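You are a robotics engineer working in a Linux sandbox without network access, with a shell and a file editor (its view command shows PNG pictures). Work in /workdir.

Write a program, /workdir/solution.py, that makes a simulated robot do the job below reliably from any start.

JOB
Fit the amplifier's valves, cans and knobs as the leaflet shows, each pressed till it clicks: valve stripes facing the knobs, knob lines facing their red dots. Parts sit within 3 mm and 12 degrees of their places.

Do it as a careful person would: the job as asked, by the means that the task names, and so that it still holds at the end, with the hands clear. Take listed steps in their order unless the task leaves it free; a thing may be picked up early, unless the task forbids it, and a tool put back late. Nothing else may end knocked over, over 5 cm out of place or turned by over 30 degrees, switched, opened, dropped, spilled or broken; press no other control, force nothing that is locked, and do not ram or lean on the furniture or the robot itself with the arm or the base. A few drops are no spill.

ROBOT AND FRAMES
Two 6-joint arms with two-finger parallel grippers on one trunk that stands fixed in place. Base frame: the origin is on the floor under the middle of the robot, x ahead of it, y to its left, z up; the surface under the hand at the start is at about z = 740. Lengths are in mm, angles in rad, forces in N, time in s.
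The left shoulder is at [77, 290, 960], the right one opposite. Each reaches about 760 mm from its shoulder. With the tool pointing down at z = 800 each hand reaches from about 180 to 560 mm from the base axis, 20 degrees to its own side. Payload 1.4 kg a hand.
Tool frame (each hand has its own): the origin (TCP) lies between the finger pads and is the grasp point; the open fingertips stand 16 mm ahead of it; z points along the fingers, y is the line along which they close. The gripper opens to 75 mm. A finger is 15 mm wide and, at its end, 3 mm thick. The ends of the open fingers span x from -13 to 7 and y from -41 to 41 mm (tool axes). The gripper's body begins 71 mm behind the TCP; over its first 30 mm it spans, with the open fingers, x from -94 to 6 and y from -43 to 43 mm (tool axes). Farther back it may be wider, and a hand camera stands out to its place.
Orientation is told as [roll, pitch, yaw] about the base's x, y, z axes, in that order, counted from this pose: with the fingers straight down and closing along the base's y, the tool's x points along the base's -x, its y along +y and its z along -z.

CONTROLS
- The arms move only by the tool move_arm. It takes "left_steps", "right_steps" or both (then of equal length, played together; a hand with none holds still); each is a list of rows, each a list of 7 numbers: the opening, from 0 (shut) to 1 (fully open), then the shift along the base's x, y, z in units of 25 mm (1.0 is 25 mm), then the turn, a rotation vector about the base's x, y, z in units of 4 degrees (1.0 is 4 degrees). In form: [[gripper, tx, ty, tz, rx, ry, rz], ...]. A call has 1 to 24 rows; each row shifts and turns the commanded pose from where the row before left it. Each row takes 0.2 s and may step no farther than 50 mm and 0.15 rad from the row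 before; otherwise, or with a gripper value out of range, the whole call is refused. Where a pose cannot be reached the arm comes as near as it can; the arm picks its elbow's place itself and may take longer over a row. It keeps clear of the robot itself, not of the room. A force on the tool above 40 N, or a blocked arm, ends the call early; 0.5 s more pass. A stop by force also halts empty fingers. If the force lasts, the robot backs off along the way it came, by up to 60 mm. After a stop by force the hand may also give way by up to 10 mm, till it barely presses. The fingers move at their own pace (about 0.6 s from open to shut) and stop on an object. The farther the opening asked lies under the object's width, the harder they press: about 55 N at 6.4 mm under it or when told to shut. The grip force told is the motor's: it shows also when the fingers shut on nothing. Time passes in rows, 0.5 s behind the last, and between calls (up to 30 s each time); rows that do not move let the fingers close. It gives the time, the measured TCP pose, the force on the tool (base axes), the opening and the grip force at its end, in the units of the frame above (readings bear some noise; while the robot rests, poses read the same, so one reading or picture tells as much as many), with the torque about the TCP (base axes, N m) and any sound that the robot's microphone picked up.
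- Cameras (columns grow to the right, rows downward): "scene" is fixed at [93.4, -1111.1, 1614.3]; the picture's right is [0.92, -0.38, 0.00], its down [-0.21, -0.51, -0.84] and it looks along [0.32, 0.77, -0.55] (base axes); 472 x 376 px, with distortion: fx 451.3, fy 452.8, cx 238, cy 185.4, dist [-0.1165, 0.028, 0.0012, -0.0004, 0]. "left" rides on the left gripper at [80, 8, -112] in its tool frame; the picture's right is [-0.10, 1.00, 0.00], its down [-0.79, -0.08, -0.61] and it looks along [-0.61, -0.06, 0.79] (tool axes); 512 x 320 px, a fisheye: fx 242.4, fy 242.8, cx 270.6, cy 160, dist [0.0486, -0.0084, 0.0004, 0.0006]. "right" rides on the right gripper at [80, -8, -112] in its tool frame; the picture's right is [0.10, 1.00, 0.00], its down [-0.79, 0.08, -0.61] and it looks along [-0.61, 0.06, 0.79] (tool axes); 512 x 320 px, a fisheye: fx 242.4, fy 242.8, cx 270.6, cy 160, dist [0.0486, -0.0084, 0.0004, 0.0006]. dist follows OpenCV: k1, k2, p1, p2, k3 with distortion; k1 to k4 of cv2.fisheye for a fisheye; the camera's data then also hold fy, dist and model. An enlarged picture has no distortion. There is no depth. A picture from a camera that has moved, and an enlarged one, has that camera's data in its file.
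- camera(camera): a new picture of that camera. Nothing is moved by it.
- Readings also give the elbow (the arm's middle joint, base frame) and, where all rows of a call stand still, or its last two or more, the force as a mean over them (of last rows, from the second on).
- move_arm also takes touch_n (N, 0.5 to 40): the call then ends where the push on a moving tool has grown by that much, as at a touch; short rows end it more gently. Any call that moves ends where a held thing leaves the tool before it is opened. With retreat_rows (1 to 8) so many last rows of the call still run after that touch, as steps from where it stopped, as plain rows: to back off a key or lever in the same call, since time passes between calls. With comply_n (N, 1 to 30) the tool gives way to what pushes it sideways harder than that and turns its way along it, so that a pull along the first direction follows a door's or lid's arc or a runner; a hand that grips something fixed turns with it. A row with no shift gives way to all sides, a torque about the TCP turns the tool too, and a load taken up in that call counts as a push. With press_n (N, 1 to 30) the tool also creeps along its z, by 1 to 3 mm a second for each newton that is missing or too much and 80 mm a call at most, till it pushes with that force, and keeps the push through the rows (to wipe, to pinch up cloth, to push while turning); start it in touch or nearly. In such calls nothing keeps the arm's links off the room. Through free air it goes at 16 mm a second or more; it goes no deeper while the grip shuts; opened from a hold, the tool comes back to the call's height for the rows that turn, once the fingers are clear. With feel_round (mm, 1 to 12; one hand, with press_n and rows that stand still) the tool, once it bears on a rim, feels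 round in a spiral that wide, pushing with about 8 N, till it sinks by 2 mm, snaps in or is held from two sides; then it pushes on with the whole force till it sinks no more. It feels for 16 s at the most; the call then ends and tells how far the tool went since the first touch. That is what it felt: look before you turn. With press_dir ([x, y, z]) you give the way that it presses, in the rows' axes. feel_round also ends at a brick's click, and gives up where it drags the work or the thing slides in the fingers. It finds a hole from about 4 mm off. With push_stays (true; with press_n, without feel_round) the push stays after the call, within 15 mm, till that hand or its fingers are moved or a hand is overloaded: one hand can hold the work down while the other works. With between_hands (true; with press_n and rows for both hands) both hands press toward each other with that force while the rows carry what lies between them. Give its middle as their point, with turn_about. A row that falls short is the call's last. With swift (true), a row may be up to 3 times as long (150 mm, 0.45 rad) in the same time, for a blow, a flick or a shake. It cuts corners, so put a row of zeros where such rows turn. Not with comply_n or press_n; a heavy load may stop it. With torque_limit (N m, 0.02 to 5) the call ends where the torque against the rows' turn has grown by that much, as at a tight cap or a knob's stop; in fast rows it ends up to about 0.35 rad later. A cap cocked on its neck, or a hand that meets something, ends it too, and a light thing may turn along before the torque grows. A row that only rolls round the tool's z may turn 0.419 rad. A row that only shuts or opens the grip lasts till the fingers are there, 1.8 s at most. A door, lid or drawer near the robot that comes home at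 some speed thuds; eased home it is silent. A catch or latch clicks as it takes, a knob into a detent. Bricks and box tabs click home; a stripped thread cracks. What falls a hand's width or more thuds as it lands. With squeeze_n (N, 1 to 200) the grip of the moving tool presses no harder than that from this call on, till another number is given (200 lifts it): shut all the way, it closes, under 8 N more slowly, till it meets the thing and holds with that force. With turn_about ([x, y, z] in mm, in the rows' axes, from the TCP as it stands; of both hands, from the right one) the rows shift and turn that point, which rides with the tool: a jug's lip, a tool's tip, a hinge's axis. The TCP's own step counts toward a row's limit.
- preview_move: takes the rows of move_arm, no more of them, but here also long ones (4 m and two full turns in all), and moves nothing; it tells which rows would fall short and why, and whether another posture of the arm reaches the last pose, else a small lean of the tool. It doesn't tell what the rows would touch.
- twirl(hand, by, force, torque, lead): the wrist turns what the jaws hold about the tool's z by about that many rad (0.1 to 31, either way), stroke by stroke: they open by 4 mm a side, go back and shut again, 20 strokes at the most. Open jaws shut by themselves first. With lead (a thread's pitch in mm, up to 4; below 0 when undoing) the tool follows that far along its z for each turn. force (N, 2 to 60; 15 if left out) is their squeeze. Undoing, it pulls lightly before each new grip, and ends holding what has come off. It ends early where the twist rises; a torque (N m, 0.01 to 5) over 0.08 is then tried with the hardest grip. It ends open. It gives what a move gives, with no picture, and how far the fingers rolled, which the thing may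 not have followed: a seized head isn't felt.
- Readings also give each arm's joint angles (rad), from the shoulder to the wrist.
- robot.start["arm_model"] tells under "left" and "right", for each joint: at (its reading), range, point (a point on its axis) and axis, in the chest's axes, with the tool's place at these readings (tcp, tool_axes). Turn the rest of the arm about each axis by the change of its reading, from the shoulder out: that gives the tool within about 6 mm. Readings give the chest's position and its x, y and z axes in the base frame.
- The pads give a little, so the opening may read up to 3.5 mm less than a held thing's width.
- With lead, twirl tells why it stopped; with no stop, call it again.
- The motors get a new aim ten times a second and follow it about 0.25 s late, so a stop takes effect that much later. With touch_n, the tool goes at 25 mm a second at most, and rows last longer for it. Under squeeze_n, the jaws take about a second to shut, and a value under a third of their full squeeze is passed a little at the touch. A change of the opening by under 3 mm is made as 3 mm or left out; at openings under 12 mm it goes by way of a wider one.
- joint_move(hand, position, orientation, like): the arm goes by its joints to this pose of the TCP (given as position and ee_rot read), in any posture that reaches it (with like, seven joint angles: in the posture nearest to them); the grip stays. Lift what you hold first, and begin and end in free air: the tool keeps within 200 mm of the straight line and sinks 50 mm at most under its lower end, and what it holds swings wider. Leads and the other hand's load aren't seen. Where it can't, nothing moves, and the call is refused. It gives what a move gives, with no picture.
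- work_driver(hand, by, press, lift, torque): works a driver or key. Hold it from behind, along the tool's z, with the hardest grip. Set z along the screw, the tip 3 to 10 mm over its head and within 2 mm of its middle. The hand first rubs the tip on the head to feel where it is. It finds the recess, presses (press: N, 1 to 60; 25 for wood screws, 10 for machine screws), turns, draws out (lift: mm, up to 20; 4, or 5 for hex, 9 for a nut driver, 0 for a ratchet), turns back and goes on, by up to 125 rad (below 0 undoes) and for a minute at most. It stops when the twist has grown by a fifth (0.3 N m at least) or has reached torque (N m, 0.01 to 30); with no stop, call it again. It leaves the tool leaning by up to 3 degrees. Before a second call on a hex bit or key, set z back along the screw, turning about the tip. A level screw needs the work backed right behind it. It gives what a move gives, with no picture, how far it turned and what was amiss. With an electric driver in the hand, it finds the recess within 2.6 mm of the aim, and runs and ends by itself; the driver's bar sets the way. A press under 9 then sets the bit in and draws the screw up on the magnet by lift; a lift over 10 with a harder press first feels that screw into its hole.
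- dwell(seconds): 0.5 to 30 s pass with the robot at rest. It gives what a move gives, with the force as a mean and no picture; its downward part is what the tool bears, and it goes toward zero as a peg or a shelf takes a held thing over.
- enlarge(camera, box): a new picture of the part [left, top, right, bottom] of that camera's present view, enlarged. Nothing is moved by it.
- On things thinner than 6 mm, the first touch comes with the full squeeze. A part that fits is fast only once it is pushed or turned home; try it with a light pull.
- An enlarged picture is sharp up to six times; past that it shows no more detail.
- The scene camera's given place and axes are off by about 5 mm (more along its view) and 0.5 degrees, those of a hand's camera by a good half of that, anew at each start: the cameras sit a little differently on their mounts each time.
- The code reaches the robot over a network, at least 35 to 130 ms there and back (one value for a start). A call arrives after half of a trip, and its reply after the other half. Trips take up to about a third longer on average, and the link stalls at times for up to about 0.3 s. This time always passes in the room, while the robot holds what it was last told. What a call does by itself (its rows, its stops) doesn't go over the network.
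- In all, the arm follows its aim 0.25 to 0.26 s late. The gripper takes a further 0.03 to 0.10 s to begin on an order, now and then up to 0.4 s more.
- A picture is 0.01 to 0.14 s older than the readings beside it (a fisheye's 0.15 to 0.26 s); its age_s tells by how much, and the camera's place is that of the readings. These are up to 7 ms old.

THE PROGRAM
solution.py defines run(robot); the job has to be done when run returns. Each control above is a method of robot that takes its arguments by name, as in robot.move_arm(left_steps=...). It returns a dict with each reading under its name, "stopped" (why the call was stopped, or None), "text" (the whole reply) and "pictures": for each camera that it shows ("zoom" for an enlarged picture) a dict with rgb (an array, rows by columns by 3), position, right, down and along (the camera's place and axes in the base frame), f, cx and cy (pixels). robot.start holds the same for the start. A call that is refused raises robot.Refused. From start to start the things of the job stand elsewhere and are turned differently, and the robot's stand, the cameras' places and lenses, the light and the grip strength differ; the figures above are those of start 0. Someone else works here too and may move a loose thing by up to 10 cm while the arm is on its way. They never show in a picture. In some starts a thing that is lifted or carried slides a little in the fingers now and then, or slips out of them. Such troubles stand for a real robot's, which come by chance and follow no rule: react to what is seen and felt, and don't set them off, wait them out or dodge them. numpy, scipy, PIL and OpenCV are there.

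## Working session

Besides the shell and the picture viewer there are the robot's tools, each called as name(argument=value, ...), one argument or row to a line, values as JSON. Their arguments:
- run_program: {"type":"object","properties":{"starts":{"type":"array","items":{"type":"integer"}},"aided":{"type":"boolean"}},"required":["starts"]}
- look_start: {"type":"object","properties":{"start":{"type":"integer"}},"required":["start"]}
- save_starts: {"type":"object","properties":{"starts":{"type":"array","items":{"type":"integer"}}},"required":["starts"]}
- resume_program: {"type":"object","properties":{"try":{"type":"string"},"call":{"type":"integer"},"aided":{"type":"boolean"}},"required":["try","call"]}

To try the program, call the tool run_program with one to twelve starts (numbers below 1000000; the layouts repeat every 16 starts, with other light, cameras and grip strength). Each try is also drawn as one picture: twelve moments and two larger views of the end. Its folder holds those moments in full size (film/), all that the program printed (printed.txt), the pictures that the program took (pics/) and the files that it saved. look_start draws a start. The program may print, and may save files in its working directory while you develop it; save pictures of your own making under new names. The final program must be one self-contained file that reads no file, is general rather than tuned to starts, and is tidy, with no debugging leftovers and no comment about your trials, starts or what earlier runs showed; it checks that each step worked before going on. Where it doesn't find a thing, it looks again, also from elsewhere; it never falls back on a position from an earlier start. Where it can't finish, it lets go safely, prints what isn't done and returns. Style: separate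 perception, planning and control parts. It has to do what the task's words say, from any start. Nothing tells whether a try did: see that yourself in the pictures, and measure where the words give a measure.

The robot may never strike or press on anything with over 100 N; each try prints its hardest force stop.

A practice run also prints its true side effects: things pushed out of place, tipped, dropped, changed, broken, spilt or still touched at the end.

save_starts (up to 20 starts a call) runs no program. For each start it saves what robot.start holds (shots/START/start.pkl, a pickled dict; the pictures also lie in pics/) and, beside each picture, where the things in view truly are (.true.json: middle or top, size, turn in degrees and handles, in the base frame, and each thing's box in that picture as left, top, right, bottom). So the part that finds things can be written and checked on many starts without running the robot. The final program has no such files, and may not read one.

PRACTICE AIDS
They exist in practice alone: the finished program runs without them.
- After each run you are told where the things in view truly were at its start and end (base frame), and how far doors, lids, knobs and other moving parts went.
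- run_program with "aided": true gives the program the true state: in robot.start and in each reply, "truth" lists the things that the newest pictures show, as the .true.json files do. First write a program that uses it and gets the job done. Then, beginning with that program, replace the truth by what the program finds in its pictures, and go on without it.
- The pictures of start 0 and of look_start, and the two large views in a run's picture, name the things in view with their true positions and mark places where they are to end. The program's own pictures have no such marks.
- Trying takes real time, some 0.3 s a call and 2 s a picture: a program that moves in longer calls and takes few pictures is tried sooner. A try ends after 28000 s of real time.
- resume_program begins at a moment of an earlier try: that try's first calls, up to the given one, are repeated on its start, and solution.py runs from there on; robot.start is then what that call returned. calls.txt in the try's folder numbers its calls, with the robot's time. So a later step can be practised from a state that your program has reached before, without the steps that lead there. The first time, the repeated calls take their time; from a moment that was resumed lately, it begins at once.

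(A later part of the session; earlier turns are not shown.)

```bash
cd /workdir; cat src/c_amplifier.py
```

```text
# ======================================================================================
# Perception: pictures, the amplifier's plate, and calibration of the arms on it
# ======================================================================================

class View:
    """A pinhole picture and the camera's pose."""

    def __init__(self, picture, camera):
        self.rgb = picture["rgb"]
        self.f = picture["f"]
        self.centre = np.array([picture["cx"], picture["cy"]], float)
        self.camera = camera
        self.size = np.array(self.rgb.shape[1::-1])
        self.slack = 0.8    # how far (mm) things may show from where this pose puts them
        self.balls = None   # centres and radii of balls that cover the robot
        self.dots = 0       # how many of the plate's dots have placed it
        self.labels = None  # the segmenter's chances, one plane for each label

    def move_to(self, camera):
        """Takes a better pose for the camera; the robot stays where it shows."""
        self.balls = apply(camera @ inverse(self.camera), self.balls[0]), self.balls[1]
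        self.camera = camera

    def chance(self, label, pixels):
        """The segmenter's chance of a label at each pixel."""
        plane = self.labels[label]
        return sample(plane, (pixels + 0.5) * np.array(plane.shape[::-1]) / self.size - 0.5) / np.float32(255)

    def scale(self, points):
        """Pixels to the millimetre at points."""
        return self.f / np.maximum((points - self.camera[:3, 3]) @ self.camera[:3, 2], 20)

    def project(self, points, camera=None):
        camera = self.camera if camera is None else camera
        v = (np.asarray(points, float) - camera[:3, 3]) @ camera[:3, :3]
        return v[..., :2] / np.maximum(v[..., 2:], 1e-3) * self.f + self.centre

    def inside(self, pixels, border=1):
        return np.all((pixels >= border) & (pixels <= self.size - 1 - border), -1)

    def rays(self, pixels):
        v = (np.asarray(pixels, float) - self.centre) / self.f
        return unit(np.concatenate([v, np.ones_like(v[..., :1])], -1) @ self.camera[:3, :3].T)

    def at_height(self, pixels, z):
        rays = self.rays(pixels)
        return self.camera[:3, 3] + rays * (z - self.camera[2, 3]) / rays[..., 2:]


def sample(image, pixels, mode=cv2.INTER_LINEAR):
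    """The image's values at an array of pixel positions."""
    flat = np.clip(pixels, -1e4, 1e4).reshape(-1, 2).astype(np.float32)
    spare = 256 - len(flat) % 256
    grid = np.pad(flat, ((0, spare), (0, 0))).reshape(-1, 256, 2)
    values = cv2.remap(image, grid, None, mode, borderMode=cv2.BORDER_REPLICATE)
    return values.reshape((-1,) + image.shape[2:])[:len(flat)].reshape(pixels.shape[:-1] + image.shape[2:])


def plane_grid(xs, ys, z=0.0):
    x, y = np.meshgrid(xs, ys)
    return np.stack([x, y, np.full(x.shape, float(z))], -1)


def parabola_peak(before, at, after):
    return (before - after) / np.minimum(2 * (before - 2 * at + after), -1e-9)


def plate_dots():
    """Centres and radii of the sockets' pin holes and the dials' dots, in the amplifier's frame."""
    dots = [(x + 8.78 * np.cos(a), y + 8.78 * np.sin(a), 0, 1.4)
            for x, y in SOCKETS for a in np.radians(np.arange(22.5, 360, 45))]
    dots += [(x - r * np.sin(k * 30 * DEG), y + r * np.cos(k * 30 * DEG), 0, 0.7 if k else 1.7)
             for x, y, r in DIALS for k in range(-4, 5)]
    return np.array(dots)[:, :3], np.array(dots)[:, 3]


DOTS, DOT_RADII = plate_dots()
DOT_STEP = 0.2      # mm between the samples that a dot is matched on
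PIXEL_BLUR = 0.6
FAINTEST = 0.15     # the least that a dot darkens the plate, as a logarithm


def dot_scores(view, camera, index, window):
    """How well a dot shows at each shift on the plate up to `window` mm; None if that leaves the picture."""
    dot, radius = DOTS[index], DOT_RADII[index]
    stretch = view.project(dot + np.eye(3)[:2], camera) - view.project(dot, camera)
    blur = PIXEL_BLUR**2 * np.linalg.inv(stretch @ stretch.T + 0.05 * np.eye(2)) + 0.02 * np.eye(2)
    half = int((radius + np.clip(2 * np.sqrt(np.trace(blur)), 1.3, 1.3 if radius == 1.4 else 2.2)) / DOT_STEP)
    edge = half + int(window / DOT_STEP)
    offsets = plane_grid(*[np.arange(-edge, edge + 1) * DOT_STEP] * 2)
    pixels = view.project(dot + offsets, camera)
    core = np.s_[edge - half:edge + half + 1, edge - half:edge + half + 1]
    if not view.inside(pixels[core][::2 * half, ::2 * half]).all():
        return None
    near = offsets[core][..., :2]
    kernel = np.exp(-0.5 * np.sum(near @ np.linalg.inv(blur) * near, -1))
    template = cv2.filter2D(np.float32(np.linalg.norm(near, axis=-1) > radius), -1, kernel)
    patch = np.log(sample(np.float32(view.rgb[..., 1]), pixels, cv2.INTER_CUBIC).clip(0) + 8)
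    depth = cv2.matchTemplate(patch, template - template.mean(), cv2.TM_CCORR) / template.var() / template.size * kernel.sum()
    return cv2.matchTemplate(np.exp(patch), template, cv2.TM_CCOEFF_NORMED) * (depth > FAINTEST)


def match_dots(view, camera, indices, window):
    """Indices and pixels of the dots seen within `window` mm of where the camera expects them."""
    found, pixels = [], []
    for index in indices:
        score = dot_scores(view, camera, index, window)
        if score is None:
            continue
        _, best, _, (u, v) = cv2.minMaxLoc(score)
        if best > 0.75 and min(u, v) > 0 and max(u, v) < len(score) - 1:
            peak = np.array([u + parabola_peak(*score[v, u - 1:u + 2]), v + parabola_peak(*score[v - 1:v + 2, u])])
            found.append(index)
            pixels.append(view.project(DOTS[index] + np.append(peak - len(score) // 2, 0) * DOT_STEP, camera))
    return np.array(found, int), np.array(pixels).reshape(-1, 2)


def common_shift(view, camera, indices, window=4.6):
    """The shift on the plate at which most of the dots show."""
    scores = [score for score in (dot_scores(view, camera, index, window) for index in indices) if score is not None]
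    shifts = plane_grid(*[np.arange(-int(window / DOT_STEP), int(window / DOT_STEP) + 1) * DOT_STEP] * 2)
    total = sum(ndimage.maximum_filter(np.maximum(score - 0.5, 0), 3) for score in scores) - 0.03 * np.sum(shifts**2, -1)
    return shifts.reshape(-1, 3)[np.argmax(total)]


def fit_camera(view, points, pixels, start, prior, spread, noise):
    """The camera pose that puts the points on the pixels, its information matrix and the misses."""
    def misses(x):
        return (view.project(points, nudged(start, x)) - pixels) / noise

    x, steps = np.zeros(6), np.repeat([1e-3, 1e-5], 3)
    for softness in (20, 10, 5, 3, 2, 2, 2):
        e = misses(x)
        J = np.stack([(misses(x + d) - e).ravel() / d.sum() for d in np.diag(steps)], 1)
        w = np.repeat(1 / (1 + np.sum(e**2, 1) / softness**2), 2)
        information = J.T @ (J * w[:, None])
        pull = difference(prior, nudged(start, x)) / spread**2
        x -= np.linalg.solve(information + np.diag(spread**-2), J.T @ (w * e.ravel()) + pull)
    return nudged(start, x), information, np.linalg.norm(misses(x), axis=1) * noise


@dataclass
class PlateFix:
    """Where a camera is in the amplifier's frame, by the dots that it sees."""
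    camera: np.ndarray
    information: np.ndarray
    dots: np.ndarray


def track_plate(view, guess, spread, indices=range(len(DOTS))):
    """Refines a camera pose (amplifier's frame) that is within about 4 mm on the plate."""
    camera = shifted(guess, -common_shift(view, guess, indices))
    for window in (2.2, 1.4, 1.0):
        found, pixels = match_dots(view, camera, indices, window)
        if len(found) < 4:
            return None
        camera, information, miss = fit_camera(view, DOTS[found], pixels, camera, guess, spread, 0.15)
    good = found[miss < 0.5]
    return PlateFix(camera, information, good) if len(good) >= max(4, 0.6 * len(found)) else None


def plate_anchors(view):
    """Places at the plate's height that look like empty sockets (kind 0) or red dots (kind 1)."""
    grid = plane_grid(np.arange(180, 800, 0.8), np.arange(-400, 400, 0.8), PLATE_Z)
    pixels = view.project(grid)
    flat = np.log(sample(view.rgb, pixels).astype(np.float32) + 8)
    seen = view.inside(pixels, 4)
    radius = np.hypot(*np.mgrid[-21:22, -21:22]) * 0.8
    socket = np.select([radius < 4.3, radius < 7.4, radius < 10.2, radius < 13.6, radius < 16],
                       [0.0, 1.0, 0.65, 1.0, 0.4], 0.8).astype(np.float32)
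    like_socket = cv2.matchTemplate(np.pad(np.exp(flat[..., 1]), 21, "edge"),
                                    cv2.GaussianBlur(socket, (0, 0), 1), cv2.TM_CCOEFF_NORMED)
    red = flat[..., 0] - flat[..., 1]
    like_dot = cv2.GaussianBlur(red, (0, 0), 1) - ndimage.grey_opening(cv2.GaussianBlur(red, (0, 0), 1), 9)
    like_dot *= cv2.GaussianBlur(flat[..., 1], (0, 0), 5) > np.percentile(flat[..., 1][seen], 50)
    anchors = []
    for kind, (score, least) in enumerate(((like_socket, 0.45), (like_dot, 0.15))):
        peaks = seen & (score > least) & (score == ndimage.maximum_filter(score, 15))
        order = np.argsort(-score[peaks])[:12]
        anchors += [(kind, complex(x, y)) for x, y, _ in grid[peaks][order]]
    return anchors


def search_plate(view, spread):
    """Finds the plate anywhere in a view whose pose is only roughly known."""
    model = [(0, complex(x, y)) for x, y in SOCKETS] + [(1, complex(x, y + r)) for x, y, r in DIALS]
    anchors = plate_anchors(view)
    guesses = {}
    for (ka, a), (kb, b) in itertools.combinations(anchors, 2):
        for (km, m), (kn, n) in itertools.permutations(model, 2):
            factor = (b - a) / (n - m)
            if (ka, kb) != (km, kn) or not 0.82 < abs(factor) < 1.2:
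                continue
            pairs = [(p, c) for kp, p in model for kc, c in anchors
                     if kp == kc and abs(a + (p - m) * factor - c) < 3 + 0.07 * min(abs(p - m), abs(p - n))]
            guesses[frozenset(pairs)] = (len(pairs) - 3 * abs(np.log(abs(factor))), pairs, a - m * factor, factor)
    for _, pairs, origin, factor in sorted(guesses.values(), key=lambda g: -g[0])[:6]:
        prior = inverse(pose(turn(2, np.angle(factor)), (origin.real, origin.imag, PLATE_Z))) @ view.camera
        points = np.array([(p.real, p.imag, 0) for p, _ in pairs])
        pixels = view.project([(c.real, c.imag, PLATE_Z) for _, c in pairs])
        camera = fit_camera(view, points, pixels, prior, prior, spread, 1.0)[0]
        fix = track_plate(view, camera, spread)
        if fix and len(fix.dots) >= 12:
            return fix
    return None


class Calibration:
    """How each arm and camera differs from its readings, learnt from views of the plate.

    An arm's terms: joint offsets, base shift and turn, camera shift and turn, and the play of its first joint.
    """
    EXPECTED = np.concatenate([np.array([0, 0.2, 0, 0, 0, 0]) * DEG, [0, 0, -1.7], np.array([0, -0.97, 0]) * DEG,
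                               [0, 0, 1.2], np.array([0, 0, 0, -0.12]) * DEG])
    SPREAD = np.concatenate([np.array([0.5, 0.3, 0.35, 2.6, 2.0, 2.6]) * DEG, [7, 4, 2], np.array([0.15, 0.35, 0.3]) * DEG,
                             [2, 2.3, 3.2], np.array([0.22, 0.22, 0.22, 0.04]) * DEG])
    SCATTER = np.array([0.35, 0.35, 0.3, 0.07 * DEG, 0.07 * DEG, 0.07 * DEG])

    def __init__(self):
        self.terms = {hand: self.EXPECTED.copy() for hand in HANDS}
        self.sightings = {hand: [] for hand in HANDS}
        self.places = []

    @property
    def amplifier(self):
        return self.amplifier_pose(self.places[-1])

    @staticmethod
    def amplifier_pose(place):
        return pose(turn(2, place[..., 2]), place * [1, 1, 0] + PLATE_Z * UP)

    def base(self, hand, terms):
        R = rotation(terms[9:12])
        return pose(R, SHOULDERS[hand] - R @ SHOULDERS[hand] + terms[6:9])

    def joint_error(self, hand, q, lag=0.0, terms=None):
        terms = self.terms[hand] if terms is None else terms
        return terms[:6] + sag(hand, q) + terms[18] * np.tanh(lag / (0.12 * DEG)) * np.eye(6)[0]

    def tool(self, hand, q, lag=0.0, terms=None):
        """The tool's true pose at the joint readings q."""
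        terms = self.terms[hand] if terms is None else terms
        return self.base(hand, terms) @ forward(hand, q + self.joint_error(hand, q, lag, terms))

    def mount(self, hand, terms=None):
        return nudged(camera_mount(hand), (self.terms[hand] if terms is None else terms)[12:18])

    def camera(self, view):
        """A view's camera pose by the readings that came with it."""
        return self.tool(view.hand, view.q, view.lag) @ self.mount(view.hand)

    def joints(self, hand, T):
        """The joint readings that put the tool truly at T, and their margin to the limits."""
        true, margin = backward(hand, inverse(self.base(hand, self.terms[hand])) @ T)
        q = true - self.joint_error(hand, true)
        return q, np.minimum(np.minimum(q - JOINT_LOW, JOINT_HIGH - q).min(-1), margin + 0.02)

    def spread(self, hand):
        """How far a camera may be from where this calibration expects it."""
        if len(self.sightings[hand]) < 3:
            return np.array([15, 15, 15, 4 * DEG, 4 * DEG, 4 * DEG])
        return self.SCATTER * (6 if len(self.sightings[hand]) < 6 else 2)

    def new_place(self, T):
        self.places.append(np.array([T[0, 3], T[1, 3], np.arctan2(T[1, 0], T[0, 0])]))

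    def add(self, hand, q, lag, fix):
        covariance = np.linalg.inv(fix.information + 1e-6 * np.eye(6)) + np.diag(self.SCATTER**2)
        weight = np.linalg.cholesky(np.linalg.inv(covariance)).T
        self.sightings[hand].append((q, lag, fix.camera, weight, len(self.places) - 1))

    def solve(self):
        data = {hand: [np.array(column) for column in zip(*self.sightings[hand][:8] + self.sightings[hand][8:][-50:])]
                for hand in HANDS}
        count = len(self.EXPECTED)
        seen_at = [sighting[-1] for hand in HANDS for sighting in self.sightings[hand]]
        settled = np.repeat(np.where(np.bincount(seen_at, minlength=len(self.places)) > 12, 100, 1e-3), 3)

        def unpack(x):
            terms = self.EXPECTED + x[:2 * count].reshape(2, count) * self.SPREAD
            return dict(zip(HANDS, terms)), x[2 * count:].reshape(-1, 3) * [1, 1, 0.01]

        def misses(x):
            terms, places = unpack(x)
            out = [x[:2 * count], (x - start)[2 * count:] * settled]
            for hand in HANDS:
                if data[hand]:
                    q, lag, seen, weight, place = data[hand]
                    expected = self.tool(hand, q, lag, terms[hand]) @ self.mount(hand, terms[hand])
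                    e = (weight @ difference(self.amplifier_pose(places[place]) @ seen, expected)[..., None])[..., 0]
                    out.append((e / (1 + np.sum(e**2, 1, keepdims=True) / 30) ** 0.25).ravel())
            return np.concatenate(out)

        start = np.concatenate([(self.terms[hand] - self.EXPECTED) / self.SPREAD for hand in HANDS]
                               + [place / [1, 1, 0.01] for place in self.places])
        self.terms, places = unpack(least_squares(misses, start, max_nfev=12, ftol=1e-4).x)
        self.places = list(places)
```

```bash
cd /workdir; cat src/d_parts.py
```

```text
# ======================================================================================
# Perception: segmenting pictures, and finding the parts, boards and leaflet in them
# ======================================================================================

class Segmenter:
    """A small U-Net that labels each pixel; its weights are at the end of this file."""
    LAYERS = ((3, 12, 24), (3, 24, 24), (1, 96, 32), (3, 32, 32), (1, 128, 32), (3, 32, 32), (1, 128, 32),
              (3, 32, 32), (3, 32, 32), (3, 32, 32), (3, 32, 24), (3, 24, 24), (1, 24, 13))
    COLOURS = np.float32([[0.4, 3, 1.5], [0.4, -3, 1.5], [0.4, 0, -3]])
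    BEST_SCALE = 2.2  # pixels to the millimetre

    def __init__(self):
        stream = io.BytesIO(lzma.decompress(base64.b85decode("".join(WEIGHTS.split()))))
        self.layers = []
        for size, inputs, outputs in self.LAYERS:
            step, bias = np.frombuffer(stream.read(4 * outputs), "<f2").astype(np.float32).reshape(2, -1)
            weights = np.frombuffer(stream.read(size * size * inputs * outputs), np.int8)
            self.layers.append((weights.reshape(size, size * inputs, outputs) * step, bias))

    def layer(self, index, x, floor=0.0):
        weights, out = self.layers[index]
        size, (rows, columns, _) = len(weights), x.shape
        x = np.pad(x, ((size // 2,) * 2, (size // 2,) * 2, (0, 0)))
        x = np.concatenate([x[:, k:k + columns] for k in range(size)], -1)
        for k in range(size):
            out = out + x[k:k + rows] @ weights[k]
        return np.maximum(out, floor)

    def __call__(self, rgb, scale):
        def halved(x):
            return np.concatenate([x[i::2, j::2] for i in (0, 1) for j in (0, 1)], -1)

        def doubled(x):
            return cv2.resize(x, None, fx=2, fy=2, interpolation=cv2.INTER_LINEAR)

        size = [16 * max(4, round(n * min(1, self.BEST_SCALE / scale) / 16)) for n in rgb.shape[1::-1]]
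        x = (np.log(cv2.resize(rgb, size, interpolation=cv2.INTER_AREA) + np.float32(12)) - 4.5) @ self.COLOURS
        levels = []
        for index in (0, 2, 4, 6):
            x = self.layer(index, halved(x))
            x = x + self.layer(index + 1, x)
            levels.append(x)
        x = levels[2] + doubled(x + self.layer(8, x))
        x = levels[1] + doubled(x + self.layer(9, x))
        x = levels[0] + doubled(self.layer(10, x))
        odds = np.exp(np.minimum(self.layer(12, x + self.layer(11, x), -60), 60))
        odds[..., :TOP] /= odds[..., :TOP].sum(-1, keepdims=True)
        odds[..., TOP:] /= 1 + odds[..., TOP:]
        return np.ascontiguousarray(np.moveaxis(np.uint8(255 * odds + 0.5), -1, 0))


def hidden(eyes, points, solids, balls):
    """Whether the sight line from each eye to each point is cut by a solid or a ball."""
    eyes, points = np.broadcast_arrays(eyes, points)
    length = np.linalg.norm(eyes - points, axis=-1)
    back = (eyes - points) / length[..., None]

    def passes(centres, radii):
        ahead = back @ centres.T - np.sum(back * points, -1, keepdims=True)
        along = np.clip(ahead, 0, length[..., None])
        square = np.sum(points**2, -1, keepdims=True) + np.sum(centres**2, -1) - 2 * points @ centres.T
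        return (square - 2 * along * ahead + along**2 < radii**2) & (along < length[..., None] - 45)

    cut = np.zeros(length.shape, bool) if balls is None else passes(balls[0], balls[1] + 1).any(-1)
    for solid in solids:
        near = passes(solid.pose[None, :3, 3], np.linalg.norm(solid.half))[..., 0] & ~cut
        if near.any():
            steps = np.minimum(np.arange(4, 240, 5), length[near, None])
            cut[near] = solid.distance(points[near, None] + back[near, None] * steps[..., None]).min(-1) < 0
    return cut


def in_sight(view, points, solids):
    """Whether each point is in the picture with nothing known before it."""
    seen = view.inside(view.project(points), 3)
    seen[seen] = ~hidden(view.camera[:3, 3], points[seen], solids, view.balls)
    return seen


CIRCLE = turn(2, np.arange(360) * DEG)[:, :, 0]


def lathe(profile, step=5):
    profile = np.array(profile, float)
    return (profile[:, 0, None, None] * CIRCLE[::step] + profile[:, 1, None, None] * UP).reshape(-1, 3)


def outlines_of(kind):
    """The convex shapes that a part shows: points, label, and the side a flat one is seen from."""
    shapes = [(lathe(profile), label, 0) for profile, label in zip(kind.pieces, (kind.label, GLASS))]
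    shapes.append((lathe(kind.pieces[0][:1]), BOTTOM, -1))
    return shapes if kind.is_valve else shapes + [(lathe(kind.pieces[0][-1:]), TOP, 1)]


BOARD_OUTLINE = [(np.vstack([10 * CIRCLE[::30] + (x, y, z) for x in (-55, 55) for y in (-90, 90) for z in (-18, 0)]), BOARD, 0)]
SHEET = apply(leaflet_sheet(np.eye(4)), plane_grid(np.linspace(-210, 210, 15), np.linspace(-148, 148, 11))[..., [0, 2, 1]]).reshape(-1, 3)


def hull_points(view, T, points, spacing):
    """Evenly spaced points on the outline of a convex body, and their outward normals in the picture."""
    points = points[apply(inverse(view.camera) @ T, points)[:, 2] > 25]
    if len(points) < 12:
        return np.zeros((0, 3)), np.zeros((0, 2))
    pixels = view.project(apply(T, points))
    ring = cv2.convexHull(pixels.astype(np.float32), returnPoints=False)[:, 0]
    ring = np.append(ring, ring[0])
    along = np.concatenate([[0], np.cumsum(np.linalg.norm(np.diff(points[ring], axis=0), axis=1))])
    marks = np.arange(spacing / 2, along[-1], spacing)
    side = np.searchsorted(along, marks) - 1
    tangent = unit(pixels[ring[side + 1]] - pixels[ring[side]])
    return np.stack([np.interp(marks, along, column) for column in points[ring].T], 1), tangent[:, ::-1] * [1, -1]


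def visible_outlines(outlines, T, views, solids, spacing=2.0):
    """For each outline in each view: the view's index, the label, and the points in sight with their normals."""
    lines = []
    for v, view in enumerate(views):
        eye = apply(inverse(T), view.camera[:3, 3])
        for cloud, label, side in outlines:
            if side == 0 or side * unit(eye - cloud.mean(0))[2] > 0.2:
                points, normals = hull_points(view, T, cloud, spacing)
                seen = in_sight(view, apply(T, points), solids)
                lines += [(v, label, points[seen], normals[seen])] * bool(seen.any())
    return lines


def fit_outlines(outlines, T, views, solids, prior, reaches=(9, 6, 4, 3, 2, 2, 1.5, 1.5), spacing=2.0):
    """The pose near T at which a thing's outlines lie best on the edges of their labels, and the share that do.

    prior(T) gives weighted misses of what else is known about the pose. Each view may
    shift by about its own slack.
    """
    steps = np.array([1e-2] * 3 + [1e-4] * 3)
    shifts, across = np.zeros((len(views), 2)), np.linspace(-1, 1, 13)
    for stage, reach in enumerate(reaches):
        if stage % 2 == 0:
            lines = visible_outlines(outlines, T, views, solids, spacing)
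        near = np.array([T] + [nudged(T, step) for step in np.diag(steps)])
        misses = np.array([prior(moved) for moved in near])
        J = (misses[1:] - misses[0]).T / steps
        slack = np.repeat([view.slack for view in views], 2) ** -2.0
        H = np.diag(np.concatenate([[1e-3] * 3 + [1] * 3, slack]))
        H[:6, :6] += J.T @ J
        b = np.concatenate([-J.T @ misses[0], -slack * shifts.ravel()])
        on_edge = [np.zeros(5)]
        for v, label, points, normals in lines:
            view, world = views[v], apply(near, points)
            scale, pixels = view.scale(world[0]), view.project(world)
            out = normals * scale[:, None]
            chance = view.chance(label, (pixels[0] + shifts[v] * scale[:, None])[:, None] + out[:, None] * reach * across[:, None])
            offset = (chance[:, 1:] + chance[:, :-1]).mean(1) * reach - reach
            on_edge.append(chance[:, :2].mean(1) * (1 - chance[:, -2:].mean(1)))
            weight = on_edge[-1] / (1 + (2 * offset / reach)**2) / (reach**2 / 9 + (1.2 / scale)**2)
            weight /= 2 if label in (TOP, BOTTOM) else 1
            J = np.zeros((len(points), len(b)))
            J[:, :6] = np.sum((pixels[1:] - pixels[0]) * normals, -1).T / steps / scale[:, None]
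            J[:, 6 + 2 * v:8 + 2 * v] = normals
            H, b = H + J.T @ (J * weight[:, None]), b + J.T @ (weight * offset)
        x = np.linalg.solve(H, b)
        T, shifts = nudged(T, x[:6]), shifts + x[6:].reshape(-1, 2)
    return T, np.concatenate(on_edge).mean()


def near_pose(kind, T, shift, tilt):
    """A prior that keeps a part near a pose, and keeps its roll."""
    about = pose(p=kind.middle)
    return lambda moved: difference(T @ about, moved @ about) / [shift, shift, shift, tilt, tilt, 1e-3]


def level_at(z):
    """A prior that keeps a thing level at a height."""
    return lambda T: np.array([(T[2, 3] - z) / 0.3, T[2, 0] / 1e-3, T[2, 1] / 1e-3])


@functools.cache
def surface_of(kind):
    """Points on a part with their normals, and whether each is glass, top and bottom."""
    rows = []
    for piece, profile in enumerate(kind.pieces):
        heights = np.arange(profile[0, 1] + 2, profile[-1, 1] - 1, 4 if kind.top < 20 else 7)
        for radius, height in zip(np.interp(heights, profile[:, 1], profile[:, 0]), heights):
            rows += [(*(radius - 1) * out[:2], height, *out, piece, 0, 0) for out in CIRCLE[::30]]
    for (radius, height), side in ((kind.pieces[0][0], -1), (kind.pieces[-1][-1], 1)):
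        shares = (0.85,) if kind.is_valve else (0.35, 0.6, 0.8)
        rows += [(*point, 0, 0, side, 0, side > 0, side < 0) for share in shares * bool(radius)
                 for point in lathe([(radius * share, height)], 40)]
    return np.array(rows, float)


def agreement(kind, poses, views, solids, roughly=False):
    """How well (0 to 1) the labels show a part at each pose, and how many views' worth of it was in sight."""
    surface = surface_of(kind)
    glass, top, bottom = surface[:, 6:].T
    points = apply(poses, surface[:, :3])
    normals = surface[:, 3:6] @ np.swapaxes(poses[:, :3, :3], 1, 2)
    total, sight = np.zeros(len(poses)), np.zeros(len(poses))
    for view in views:
        pixels = view.project(points)
        weight = np.maximum(np.sum(unit(view.camera[:3, 3] - points) * normals, -1), 0)
        weight /= weight.sum(1, keepdims=True) + 1e-6
        if roughly:
            weight *= view.inside(pixels) * in_sight(view, points.mean((0, 1))[None], solids)
        else:
            weight *= in_sight(view, points, solids)
        if not weight.any():
            continue
        chance = view.chance(kind.label, pixels)
        if kind.is_valve:
            chance = chance * (1 - 0.8 * glass) + view.chance(GLASS, pixels) * (0.6 + 0.4 * glass)
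        else:
            chance *= 1 - 0.4 * np.abs(view.chance(TOP, pixels) - top) - 0.4 * np.abs(view.chance(BOTTOM, pixels) - bottom)
        total, sight = total + np.sum(weight * chance, 1), sight + weight.sum(1)
    return total / (sight + 0.02), sight


def flipped(kind, T):
    return T @ pose(np.diag([1.0, -1, -1]), 2 * kind.middle)


def levelled(kind, T):
    """T made exactly upright or upside down if it is so within what a fit can tell."""
    axis = T[:3, 2]
    if abs(axis[2]) < np.cos((15 if kind.top < 20 else 5) * DEG):
        return T
    middle = apply(T, kind.middle)
    return along_axis(np.sign(axis[2]) * UP, middle, T[:3, 0]) @ pose(p=-kind.middle)


def refit(kind, T, views, solids):
    """A loose part's pose fitted from near T, and the share of its outlines that lie on edges."""
    for _ in range(3):
        start = T
        T, share = fit_outlines(outlines_of(kind), T, views, solids, near_pose(kind, T, 30, 1))
        if share > 0.7 or np.all(distance(start, T) < np.array([2, 0.05])):
            break
    if not kind.is_valve and np.diff(agreement(kind, np.array([T, flipped(kind, T)]), views, solids)[0]) > 0.01:
        T, share = fit_outlines(outlines_of(kind), flipped(kind, T), views, solids, near_pose(kind, flipped(kind, T), 30, 1))
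    return levelled(kind, T), share


def fit_held(kind, T, tool, views, solids, play):
    """The pose of a part between the pads of a tool, where it is expected within `play` mm of T
    unless it has slid; its agreement, and how much of it was in sight."""
    def fitted(start, play, reaches):
        near = near_pose(kind, start, play, 0.025 * play)

        def prior(moved):
            part = inverse(tool) @ moved
            return np.concatenate([near(moved), [apply(part, kind.middle)[1] / 1.5, part[1, 2] / 0.04]])

        return fit_outlines(outlines_of(kind), start, views, solids, prior, reaches)

    best, share = fitted(T, play, (4, 3, 2, 1.5, 1.5, 1.5))
    if share < 0.6:
        grip = tool @ pose(p=PAD)
        pitch, x, z = (a.ravel() for a in np.meshgrid(*[np.arange(-3, 4)] * 3))
        guesses = grip @ pose(turn(1, pitch * 12 * DEG), np.stack([x, 0 * x, z], 1) * 5.0) @ inverse(grip) @ T
        scores = agreement(kind, guesses, views, solids)[0] - 0.004 * (pitch**2 + x**2 + z**2)
        slid, slid_share = fitted(guesses[np.argmax(scores)], 6, (6, 4, 3, 2, 2, 1.5, 1.5, 1.5))
        best = slid if slid_share > share + 0.1 else best
    score, sight = agreement(kind, best[None], views, solids)
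    return best, score[0], sight[0]


def votes(views, labels, points):
    """For each label, the share of views that show it at each point; and how many views see each point."""
    total, count = np.zeros((len(labels),) + points.shape[:-1], np.float32), np.zeros(points.shape[:-1], np.float32)
    for view in views:
        blind = np.zeros(view.size[::-1], np.uint8)
        centres, radii = view.balls
        for pixel, radius, depth in zip(view.project(centres), radii, apply(inverse(view.camera), centres)[:, 2]):
            if depth > radius + 8:
                cv2.circle(blind, [int(p) for p in pixel], int(1.1 * radius * view.f / depth), 1, -1)
        pixels = view.project(points)
        seen = view.inside(pixels) & (view.scale(points) > 0.55)
        seen[seen] = sample(blind, pixels[seen], cv2.INTER_NEAREST) == 0
        count += seen
        for row, label in zip(total, labels):
            row[seen] += view.chance(label, pixels[seen])
    return total / (count + 0.7), count


def all_axes(count=300):
    heights = np.linspace(-1, 1, count)
    return unit(CIRCLE[np.arange(count) * 137 % 360] * np.sqrt(1 - heights**2)[:, None] + heights[:, None] * UP)


def detect_parts(kinds, views, low, high, solids, taken):
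    """Parts that the views show between two corners of the table besides those taken, the surest first."""
    cells = np.stack(np.meshgrid(*map(np.arange, (*low, 744), (*high, 870), (6.0,) * 3), indexing="ij"), -1)
    found = []
    for kind, share in zip(kinds, votes(views, [kind.label for kind in kinds], cells)[0]):
        share = ndimage.gaussian_filter(share**2, 2.0 if kind is CAN else 1.0)
        peaks = (share > 0.04) & (share == ndimage.maximum_filter(share, 5))
        centres = cells[peaks][np.argsort(-share[peaks])]
        for solid in (solid for part in taken for solid in part_solids(part.kind, part.pose)):
            centres = centres[solid.distance(centres) > 3]
        for centre in centres[:len(kind.places) + 2]:
            guesses = along_axis(all_axes(), centre) @ pose(p=-kind.pieces[0][-1, 1] / 2 * UP)
            scores = agreement(kind, guesses, views, solids, roughly=True)[0]
            best = guesses[np.argmax(scores)]
            second = guesses[np.argmax(scores * (np.abs(guesses[:, :3, 2] @ best[:3, 2]) < 0.7))]
            T, share = max((refit(kind, T, views, solids) for T in (best, second)), key=lambda fit: fit[1])
            (score,), (sight,) = agreement(kind, T[None], views, solids)
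            if score > 0.55 and sight > 1.3 and TABLE_Z + 3 < apply(T, kind.middle)[2] < 880:
                found.append((Part(kind, T), (score + share) * sight / (sight + 0.3)))
    parts = []
    for part, _ in sorted(found, key=lambda pair: -pair[1]):
        if not any(overlap(part, other) for other in taken + parts):
            parts.append(part)
    return parts


def overlap(a, b):
    """Whether two parts would stand in the same place."""
    core = apply(a.pose, np.linspace(0.2, 0.8, 5)[:, None] * 2 * a.kind.middle)
    return min(solid.distance(core).min() for solid in part_solids(b.kind, b.pose)) < 4


def detect_boards(views, solids):
    cells = plane_grid(np.arange(200, 900, 6.0), np.arange(-650, 650, 6.0), BOARD_Z)
    share = votes(views, [BOARD], cells)[0][0]
    offsets = plane_grid(np.arange(-20, 21) * 6.0, np.arange(-20, 21) * 6.0)
    angles = np.arange(0, 180, 6) * DEG
    shapes = [np.all(np.abs(offsets @ turn(2, angle))[..., :2] < (65, 100), -1) for angle in angles]
    boards = []
    for _ in range(2):
        scores = np.array([cv2.filter2D(share, -1, np.float32(shape / shape.sum())) for shape in shapes])
        k, row, column = np.unravel_index(np.argmax(scores), scores.shape)
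        if scores.max() > 0.3:
            boards.append(fit_board(pose(turn(2, angles[k]), cells[row, column]), views, solids))
            share[board_solid(boards[-1]).distance(cells) < 12] = 0
    return boards


def fit_board(T, views, solids, doubt=30.0):
    def prior(moved):
        return np.concatenate([level_at(BOARD_Z)(moved), difference(T, moved)[[0, 1, 5]] * [1, 1, 100] / doubt])

    return fit_outlines(BOARD_OUTLINE, T, views, solids, prior, (12, 8, 6, 4, 3, 3), 8)[0]


def detect_leaflet(views, solids):
    cells = np.stack(np.meshgrid(np.arange(560, 1060, 10.0), np.arange(-600, 600, 10.0), np.arange(745, 1010, 10.0),
                                 indexing="ij"), -1)
    share, count = votes(views, [LEAFLET], cells)
    evidence = (share[0] - 0.35) * (count > 0)
    x, y, yaw = np.meshgrid(np.arange(690, 940, 10), np.arange(-380, 380, 20), np.arange(-120, -59, 5) * DEG)
    guesses = pose(turn(2, yaw.ravel()), np.stack([x.ravel(), y.ravel(), np.full(x.size, TABLE_Z)], 1))
    index = (apply(guesses, SHEET) - cells[0, 0, 0]) / 10
    scores = ndimage.map_coordinates(evidence, np.moveaxis(index, -1, 0), order=0).mean(1)
    if scores.max() < 0.1:
        return None
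    guesses, scores = guesses[scores > scores.max() / 2], scores[scores > scores.max() / 2]
    sheets, hits = inverse(leaflet_sheet(guesses)), []
    for view in views:
        pixels = plane_grid(*(np.arange(20, size, 40) for size in view.size))[..., :2].reshape(-1, 2)
        eyes = apply(sheets, view.camera[:3, 3])[:, None]
        rays = view.rays(pixels[view.chance(LEAFLET, pixels) > 0.8]) @ np.swapaxes(sheets[:, :3, :3], 1, 2)
        hits.append(np.all(np.abs(eyes - rays * eyes[..., 1:2] / rays[..., 1:2]) < (210, 1, 149), -1))
    best = guesses[np.argmax(scores + np.hstack(hits).mean(1))]
    return fit_outlines([(SHEET, LEAFLET, 0)], best, views, solids, level_at(TABLE_Z),
                        (30, 22, 16, 12, 10, 10), 12)[0]


def mark_patches(kind):
    """Rows of points round a part that its mark would cross, and their normals."""
    if kind.is_valve:
        heights = np.linspace(3, kind.pieces[0][-1, 1] - 2, 6)
        return 15.4 * CIRCLE + heights[:, None, None] * UP, CIRCLE
    radii = np.linspace(0.5, 0.88, 6) * kind.width / 2
    return radii[:, None, None] * CIRCLE + kind.top * UP, np.tile(UP, (360, 1))


def read_mark(part, views, solids):
    """Updates the odds of where a part's mark is, and rolls its pose to the likeliest place."""
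    if part.kind.facing is None:
        return
    points, normals = mark_patches(part.kind)
    points, normals = apply(part.pose, points), normals @ part.pose[:3, :3].T
    total, watched = np.zeros(360), np.zeros(360)
    for view in views:
        pixels = view.project(points)
        weight = face_on(part.kind, view.camera[:3, 3], points, normals) * in_sight(view, points, solids)
        weight *= np.maximum(view.chance(part.kind.label, pixels), view.chance(MARK, pixels))
        weight *= min(view.scale(part.middle) / 1.6, 1)**2
        total, watched = total + np.mean(weight * view.chance(MARK, pixels), 0), watched + weight.mean(0)
    profile = total / (watched + 0.15)
    peak = np.argmax(ndimage.gaussian_filter1d(profile, 4, mode="wrap"))
    if profile[peak] > 0.4:
        around = peak + np.arange(-20, 21)
        angle = np.average(around, weights=profile[around % 360]**2)
        whole = watched[around[8:-8] % 360].min() > 0.12
        odds = np.exp(-0.5 * (wrapped((np.arange(360) - angle) * DEG) / DEG / (2 if whole else 5.5))**2)
        odds *= 1 if whole else part.odds + 1e-4
    else:
        odds = (part.odds + 1e-5) * np.exp(-4 * ndimage.uniform_filter1d(np.minimum(watched - 4 * total, 1.5), 12, mode="wrap"))
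    peak = np.argmax(ndimage.gaussian_filter1d(odds, 3, mode="wrap"))
    part.pose, part.odds = part.pose @ pose(turn(2, peak * DEG)), np.roll(odds / odds.sum(), -peak)


def face_on(kind, eyes, points, normals):
    """How well (0 to 1) each eye would see a mark at each point of a part; a knob's top glares when seen aslant."""
    return np.clip(2.5 * np.sum(unit(eyes - points) * normals, -1) - (0.4 if kind.is_valve else 0.85), 0, 1)
```

```bash
cd /workdir; cat src/d_scene.py src/f_control.py
```

```text
class Scene:
    """What is known of the things on the table, kept up to date from views."""
    TABLE = ((250, -620), (860, 620))
    ANY_LEAFLET = box(np.eye(4), (650, -450, 700), (950, 450, 1010))

    def __init__(self):
        self.calibration, self.segmenter = Calibration(), Segmenter()
        self.boards, self.leaflet = [], None
        self.loose = []
        self.fitted = []    # kind and place of each part that is home

    def home(self, kind, place):
        return seat(kind, place, self.calibration.amplifier)

    def open_places(self, kind):
        return [place for place in kind.places if (kind, place) not in self.fitted]

    def loose_parts(self, kind):
        return [part for part in self.loose if part.kind is kind]

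    def complete(self):
        """Whether all things of the job have been found."""
        return self.leaflet is not None and all(len(self.loose_parts(kind)) >= len(self.open_places(kind)) for kind in KINDS)

    def fixtures(self):
        """The solids of all that is known and is no loose part."""
        solids = [board_solid(T) for T in self.boards]
        solids += [leaflet_solid(self.leaflet)] if self.leaflet is not None else []
        solids += amplifier_solids(self.calibration.amplifier) if self.calibration.places else []
        return solids + [solid for kind, place in self.fitted for solid in part_solids(kind, self.home(kind, place))]

    def solids(self, without=None):
        return self.fixtures() + [solid for part in self.loose if part is not without
                                  for solid in part_solids(part.kind, part.pose)]

    def obstacles(self, without=None):
        """The known solids, and wherever the leaflet may stand until it is found."""
        return self.solids(without) + [self.ANY_LEAFLET] * (self.leaflet is None)

    def fix_on_plate(self, view, search=False):
        """Places a view by the plate's dots, if it shows them, and learns from it."""
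        calibration, fix = self.calibration, None
        spread, trusted = calibration.spread(view.hand), len(calibration.sightings[view.hand]) >= 3
        if trusted:
            fix = track_plate(view, inverse(calibration.amplifier) @ view.camera, spread)
        if fix is None and search:
            fix = search_plate(view, spread)
            found = None if fix is None else view.camera @ inverse(fix.camera)
            if fix and (not calibration.places or trusted and np.any(distance(found, calibration.amplifier) > np.array([8, 0.04]))):
                calibration.new_place(found)
        if fix is None:
            return
        if len(fix.dots) >= 12:
            calibration.add(view.hand, view.q, view.lag, fix)
            calibration.solve()
        view.move_to(calibration.amplifier @ fix.camera)
        view.dots, view.slack = len(fix.dots), 0.2 if len(fix.dots) >= 12 else 0.5

    def fix_like(self, view, anchor):
        """Places a view by an earlier one from the same posture, if that saw more of the plate."""
        if anchor.dots > view.dots and joint_travel(anchor.q, view.q) < 6:
            view.move_to(anchor.camera @ inverse(self.calibration.camera(anchor)) @ self.calibration.camera(view))
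            view.dots, view.slack = anchor.dots, anchor.slack

    def map(self, views):
        """Finds the boards, the leaflet and the loose parts in views of the whole table."""
        amplifier = amplifier_solids(self.calibration.amplifier)
        if not self.fitted:
            self.boards = detect_boards(views, amplifier)
        if not self.fitted or self.leaflet is None:
            self.leaflet = detect_leaflet(views, amplifier)
        self.revise(views, *self.TABLE)

    def revise(self, views, low, high):
        """Brings the loose parts between two corners of the table up to date."""
        confirmed, unseen = [], []
        for part in self.loose:
            solids = self.solids(part)
            if np.any(part.middle[:2] < low) or np.any(part.middle[:2] > high) \
                    or agreement(part.kind, part.pose[None], views, solids)[1] < 1.2:
                unseen.append(part)
                continue
            T = refit(part.kind, part.pose, views, solids)[0]
            if agreement(part.kind, T[None], views, solids)[0] > 0.55 and not any(overlap(Part(part.kind, T), other) for other in confirmed):
                if T[:3, 2] @ part.pose[:3, 2] < 0.9 or np.linalg.norm(apply(T, part.kind.middle) - part.middle) > 6:
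                    part.may_have_rolled(180)
                part.pose = T
                confirmed.append(part)
        taken = confirmed + [Part(kind, self.home(kind, place)) for kind, place in self.fitted]
        wanted = [kind for kind in KINDS if sum(part.kind is kind for part in taken) < len(kind.places)]
        found = detect_parts(wanted, views, low, high, self.fixtures(), taken)
        unseen = [part for part in unseen if not any(overlap(part, other) for other in confirmed + found)]
        self.loose = confirmed + found + unseen
        for part in confirmed + found:
            read_mark(part, views, self.solids(part))

    def revise_near(self, views, point, reach=110):
        for k, T in enumerate(self.boards):
            if board_solid(T).distance(point) < reach:
                others = [solid for solid in self.solids() if solid.round or solid.half[2] > 10]
                self.boards[k] = fit_board(T, views, others, 1.5)
        self.revise(views, point[:2] - reach, point[:2] + reach)

    def strike_missing(self, views):
        """Takes each part off the fitted ones that the views show not to be in its place."""
        for kind, place in list(self.fitted):
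            home = self.home(kind, place)
            others = [solid for solid in self.solids() if solid.distance(apply(home, kind.middle)) > 0]
            (score,), (sight,) = agreement(kind, home[None], views, others)
            if sight > 1 and score < 0.2 and not (kind is DRIVER and (CAN, place) in self.fitted):
                print(f"A {kind.name} is no longer in its place.")
                self.fitted.remove((kind, place))

    def least_seen(self, views, side):
        """The place on one side of the table that most needs another view, and how well it is seen.
        Places near a board count for more, as the parts lie there."""
        cells = plane_grid(np.arange(330, 800, 30.0), side * np.arange(0, 560, 30.0), 765)
        solids = self.fixtures()
        seen = sum((in_sight(view, cells, solids) * np.minimum(view.scale(cells) / 1.3, 1)**2 for view in views), 0 * cells[..., 0])
        covered = np.min([solid.distance(cells) for solid in solids if solid.half[2] > 20], 0) < 25
        near_board = ndimage.gaussian_filter(votes(views, [BOARD], cells)[0][0], 2.5, mode="constant")
        need = ndimage.gaussian_filter(np.exp(-seen) * ~covered * np.clip(near_board / 0.1, 0.08, 1), 2, mode="constant")
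        k = np.unravel_index(np.argmax(need), need.shape)
        return cells[k], -np.log(need[k] + 1e-9)
# ======================================================================================
# Control
# ======================================================================================

class Trouble(Exception):
    """A step did not work out."""


class Arms:
    """Drives the arms by their joints' readings, and takes calibrated pictures."""
    STICTION = np.array([0.13, 0.33, 0.12, 0.2, 0.22, 0.2]) * DEG
    FISHEYE = (np.array([[242.4, 0, 270.6], [0, 242.8, 160], [0, 0, 1]]), np.array([0.0486, -0.0084, 0.0004, 0.0006]))

    def __init__(self, robot, calibration):
        self.robot, self.calibration = robot, calibration
        self.reply = robot.start
        self.command = {hand: self.read_pose(hand) for hand in HANDS}
        self.opening = {hand: FULL_OPENING for hand in HANDS}
        self.droop = {hand: np.zeros(6) for hand in HANDS}
        self.sounds = []
        self.rows = {hand: 0 for hand in HANDS}     # played since the commanded pose was last set outright

    def read_pose(self, hand):
        R = Rotation.from_euler("xyz", self.reply[f"{hand}_ee_rot"]).as_matrix()
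        return pose(R @ TOOL_DOWN, self.reply[f"{hand}_position"])

    def joints(self, hand):
        return backward(hand, self.read_pose(hand))[0]

    def aim(self, hand):
        return backward(hand, self.command[hand])[0]

    def tool(self, hand):
        q = self.joints(hand)
        return self.calibration.tool(hand, q, self.aim(hand) - q)

    def width(self, hand):
        return self.reply[f"{hand}_gripper_width"]

    def call(self, control, **arguments):
        """Runs a control and keeps its readings and sounds; tells what went wrong, if anything."""
        try:
            self.reply = getattr(self.robot, control)(**arguments)
        except self.robot.Refused as refusal:
            return f"refused: {refusal}"
        self.sounds += [line for line in self.reply["text"].splitlines() if line.startswith("heard")]
        return self.reply["stopped"] or "a row fell short" * ("out of reach" in self.reply["text"])

    def play(self, hand, postures, rest=0):
        """Commands one posture per row, then `rest` still rows. Raises Trouble at a stop."""
        poses = list(forward(hand, np.reshape(postures, (-1, 6))))
        poses += [poses[-1] if poses else self.command[hand]] * rest
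        for first in range(0, len(poses), 24):
            rows = []
            for T in poses[first:first + 24]:
                before, self.command[hand] = self.command[hand], T
                rows.append([float(self.opening[hand] / FULL_OPENING), *((T[:3, 3] - before[:3, 3]) / 25).tolist(),
                             *(rotation_vector(T[:3, :3] @ before[:3, :3].T) / (4 * DEG)).tolist()])
            self.rows[hand] += len(rows)
            why = self.call("move_arm", **{f"{hand}_steps": rows})
            if why:
                self.wait()
                self.set_command(hand, self.read_pose(hand))
                raise Trouble(f"the {hand} arm: {why}")

    def set_command(self, hand, T):
        """Sets the commanded pose outright, which clears the errors that rows add up."""
        angles = Rotation.from_matrix(T[:3, :3] @ TOOL_DOWN).as_euler("xyz")
        self.command[hand] = T
        if not self.call("joint_move", hand=hand, position=T[:3, 3].tolist(), orientation=angles.tolist(),
                         like=self.reply[f"{hand}_joint angles"]):
            self.rows[hand] = 0

    def travel(self, hand, path):
        """Moves through free air and comes to rest."""
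        self.follow(hand, path, rest=2)
        if self.rows[hand] > 80:
            self.set_command(hand, self.command[hand])

    def follow(self, hand, path, step=40.0, rest=0):
        """Moves through postures at up to `step` mm a row, gently at both ends."""
        path = np.vstack([self.aim(hand), *path])
        fine = np.vstack([np.linspace(a, b, 12, endpoint=False) for a, b in zip(path, path[1:])] + [path[-1]])
        far, angle = distance(forward(hand, fine[:-1]), forward(hand, fine[1:]))
        along = np.concatenate([[0], np.cumsum(np.maximum(far / step, angle / min(0.13, step / 150)) + 1e-9)])
        count = int(np.ceil(along[-1])) + 2
        speed = np.minimum(np.minimum(np.arange(count) + 1, np.arange(count, 0, -1)) / 3, 1)
        marks = np.cumsum(speed) / speed.sum() * along[-1]
        self.play(hand, np.stack([np.interp(marks, along, column) for column in fine.T], 1), rest)

    def slide(self, hand, T, step=15.0, learn=0.0):
        """Moves the tool in a straight line, leading each joint by its friction and its droop.
        In free air, a share of the miss is learnt as droop."""
        q, margin = self.calibration.joints(hand, straight(self.tool(hand), T, 8))
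        if margin.min() < 0:
            raise Trouble(f"the {hand} arm cannot reach along its way")
        heading = np.diff(np.vstack([self.joints(hand), q]), axis=0)
        self.follow(hand, q + self.droop[hand] + self.STICTION * np.clip(heading / (0.15 * DEG), -1, 1), step, 1)
        droop = self.droop[hand] + learn * (q[-1] - self.calibration.joints(hand, self.tool(hand))[0])
        self.droop[hand] = np.clip(droop, -0.7 * DEG, 0.7 * DEG)

    def miss(self, hand, T, point=PAD):
        return apply(T, point) - apply(self.tool(hand), point)

    def reach(self, hand, T, step, tolerance, tries=4):
        """Slides the tool to a pose, and corrects it until the pads are within tolerance."""
        for _ in range(tries):
            self.slide(hand, T, step, 0.4)
            if np.linalg.norm(self.miss(hand, T)) < tolerance:
                break

    def push(self, hand, force):
        """One stroke in which the pads bear down with a force, by leading the soft joints."""
        q = self.joints(hand) + self.droop[hand]
        path = q + np.linspace(0, 1, 41)[:, None] * force * pressing_lead(hand, q)
        path = np.clip(path, JOINT_LOW + 0.02, JOINT_HIGH - 0.02)
        far, angle = distance(forward(hand, path[:-1]), forward(hand, path[1:]))
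        count = int(np.clip(np.ceil(40 * max(far.max() / 44, angle.max() / 0.13)), 4, 10))
        ramp = path[np.rint(np.linspace(0, 40, count + 1)).astype(int)]
        try:
            self.play(hand, np.vstack([ramp[1:], ramp[-1], ramp[::-1], ramp[0]]))
        except Trouble:
            pass    # a stop on force has ended the stroke, which is all it could do anyway

    def clicked(self):
        """Whether a click was heard since the last time of asking."""
        heard, self.sounds = any("snap" in sound or "click" in sound for sound in self.sounds), []
        return heard

    def set_opening(self, hand, opening):
        self.opening[hand] = min(opening, FULL_OPENING)
        self.play(hand, [], 2)

    def shut(self, hand):
        self.opening[hand] = 0.0
        self.play(hand, [], 4)

    def wait(self):
        self.call("dwell", seconds=0.5)

    def look(self, hand, target, radius):
        """An enlarged picture of the ball about the target."""
        x, y, z = apply(inverse(self.tool(hand) @ self.calibration.mount(hand)), target)
        z = max(z, 30)
        ends = np.array([[(x - radius, y), (x + radius, y), (x, y)]]) / z
        left, right, middle = cv2.fisheye.distortPoints(ends, *self.FISHEYE)[0]
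        row = np.clip(middle[1], 5, 315)
        window = [np.clip(left[0], 0, 480), row - 4, np.clip(right[0], 32, 512), row + 4]
        picture = self.robot.enlarge(camera=hand, box=[int(round(v)) for v in window])["pictures"]["zoom"]
        q = self.joints(hand)
        view = View(picture, None)
        view.hand, view.q, view.lag, view.width = hand, q, self.aim(hand) - q, self.width(hand)
        view.camera = self.calibration.camera(view)
        return view
```

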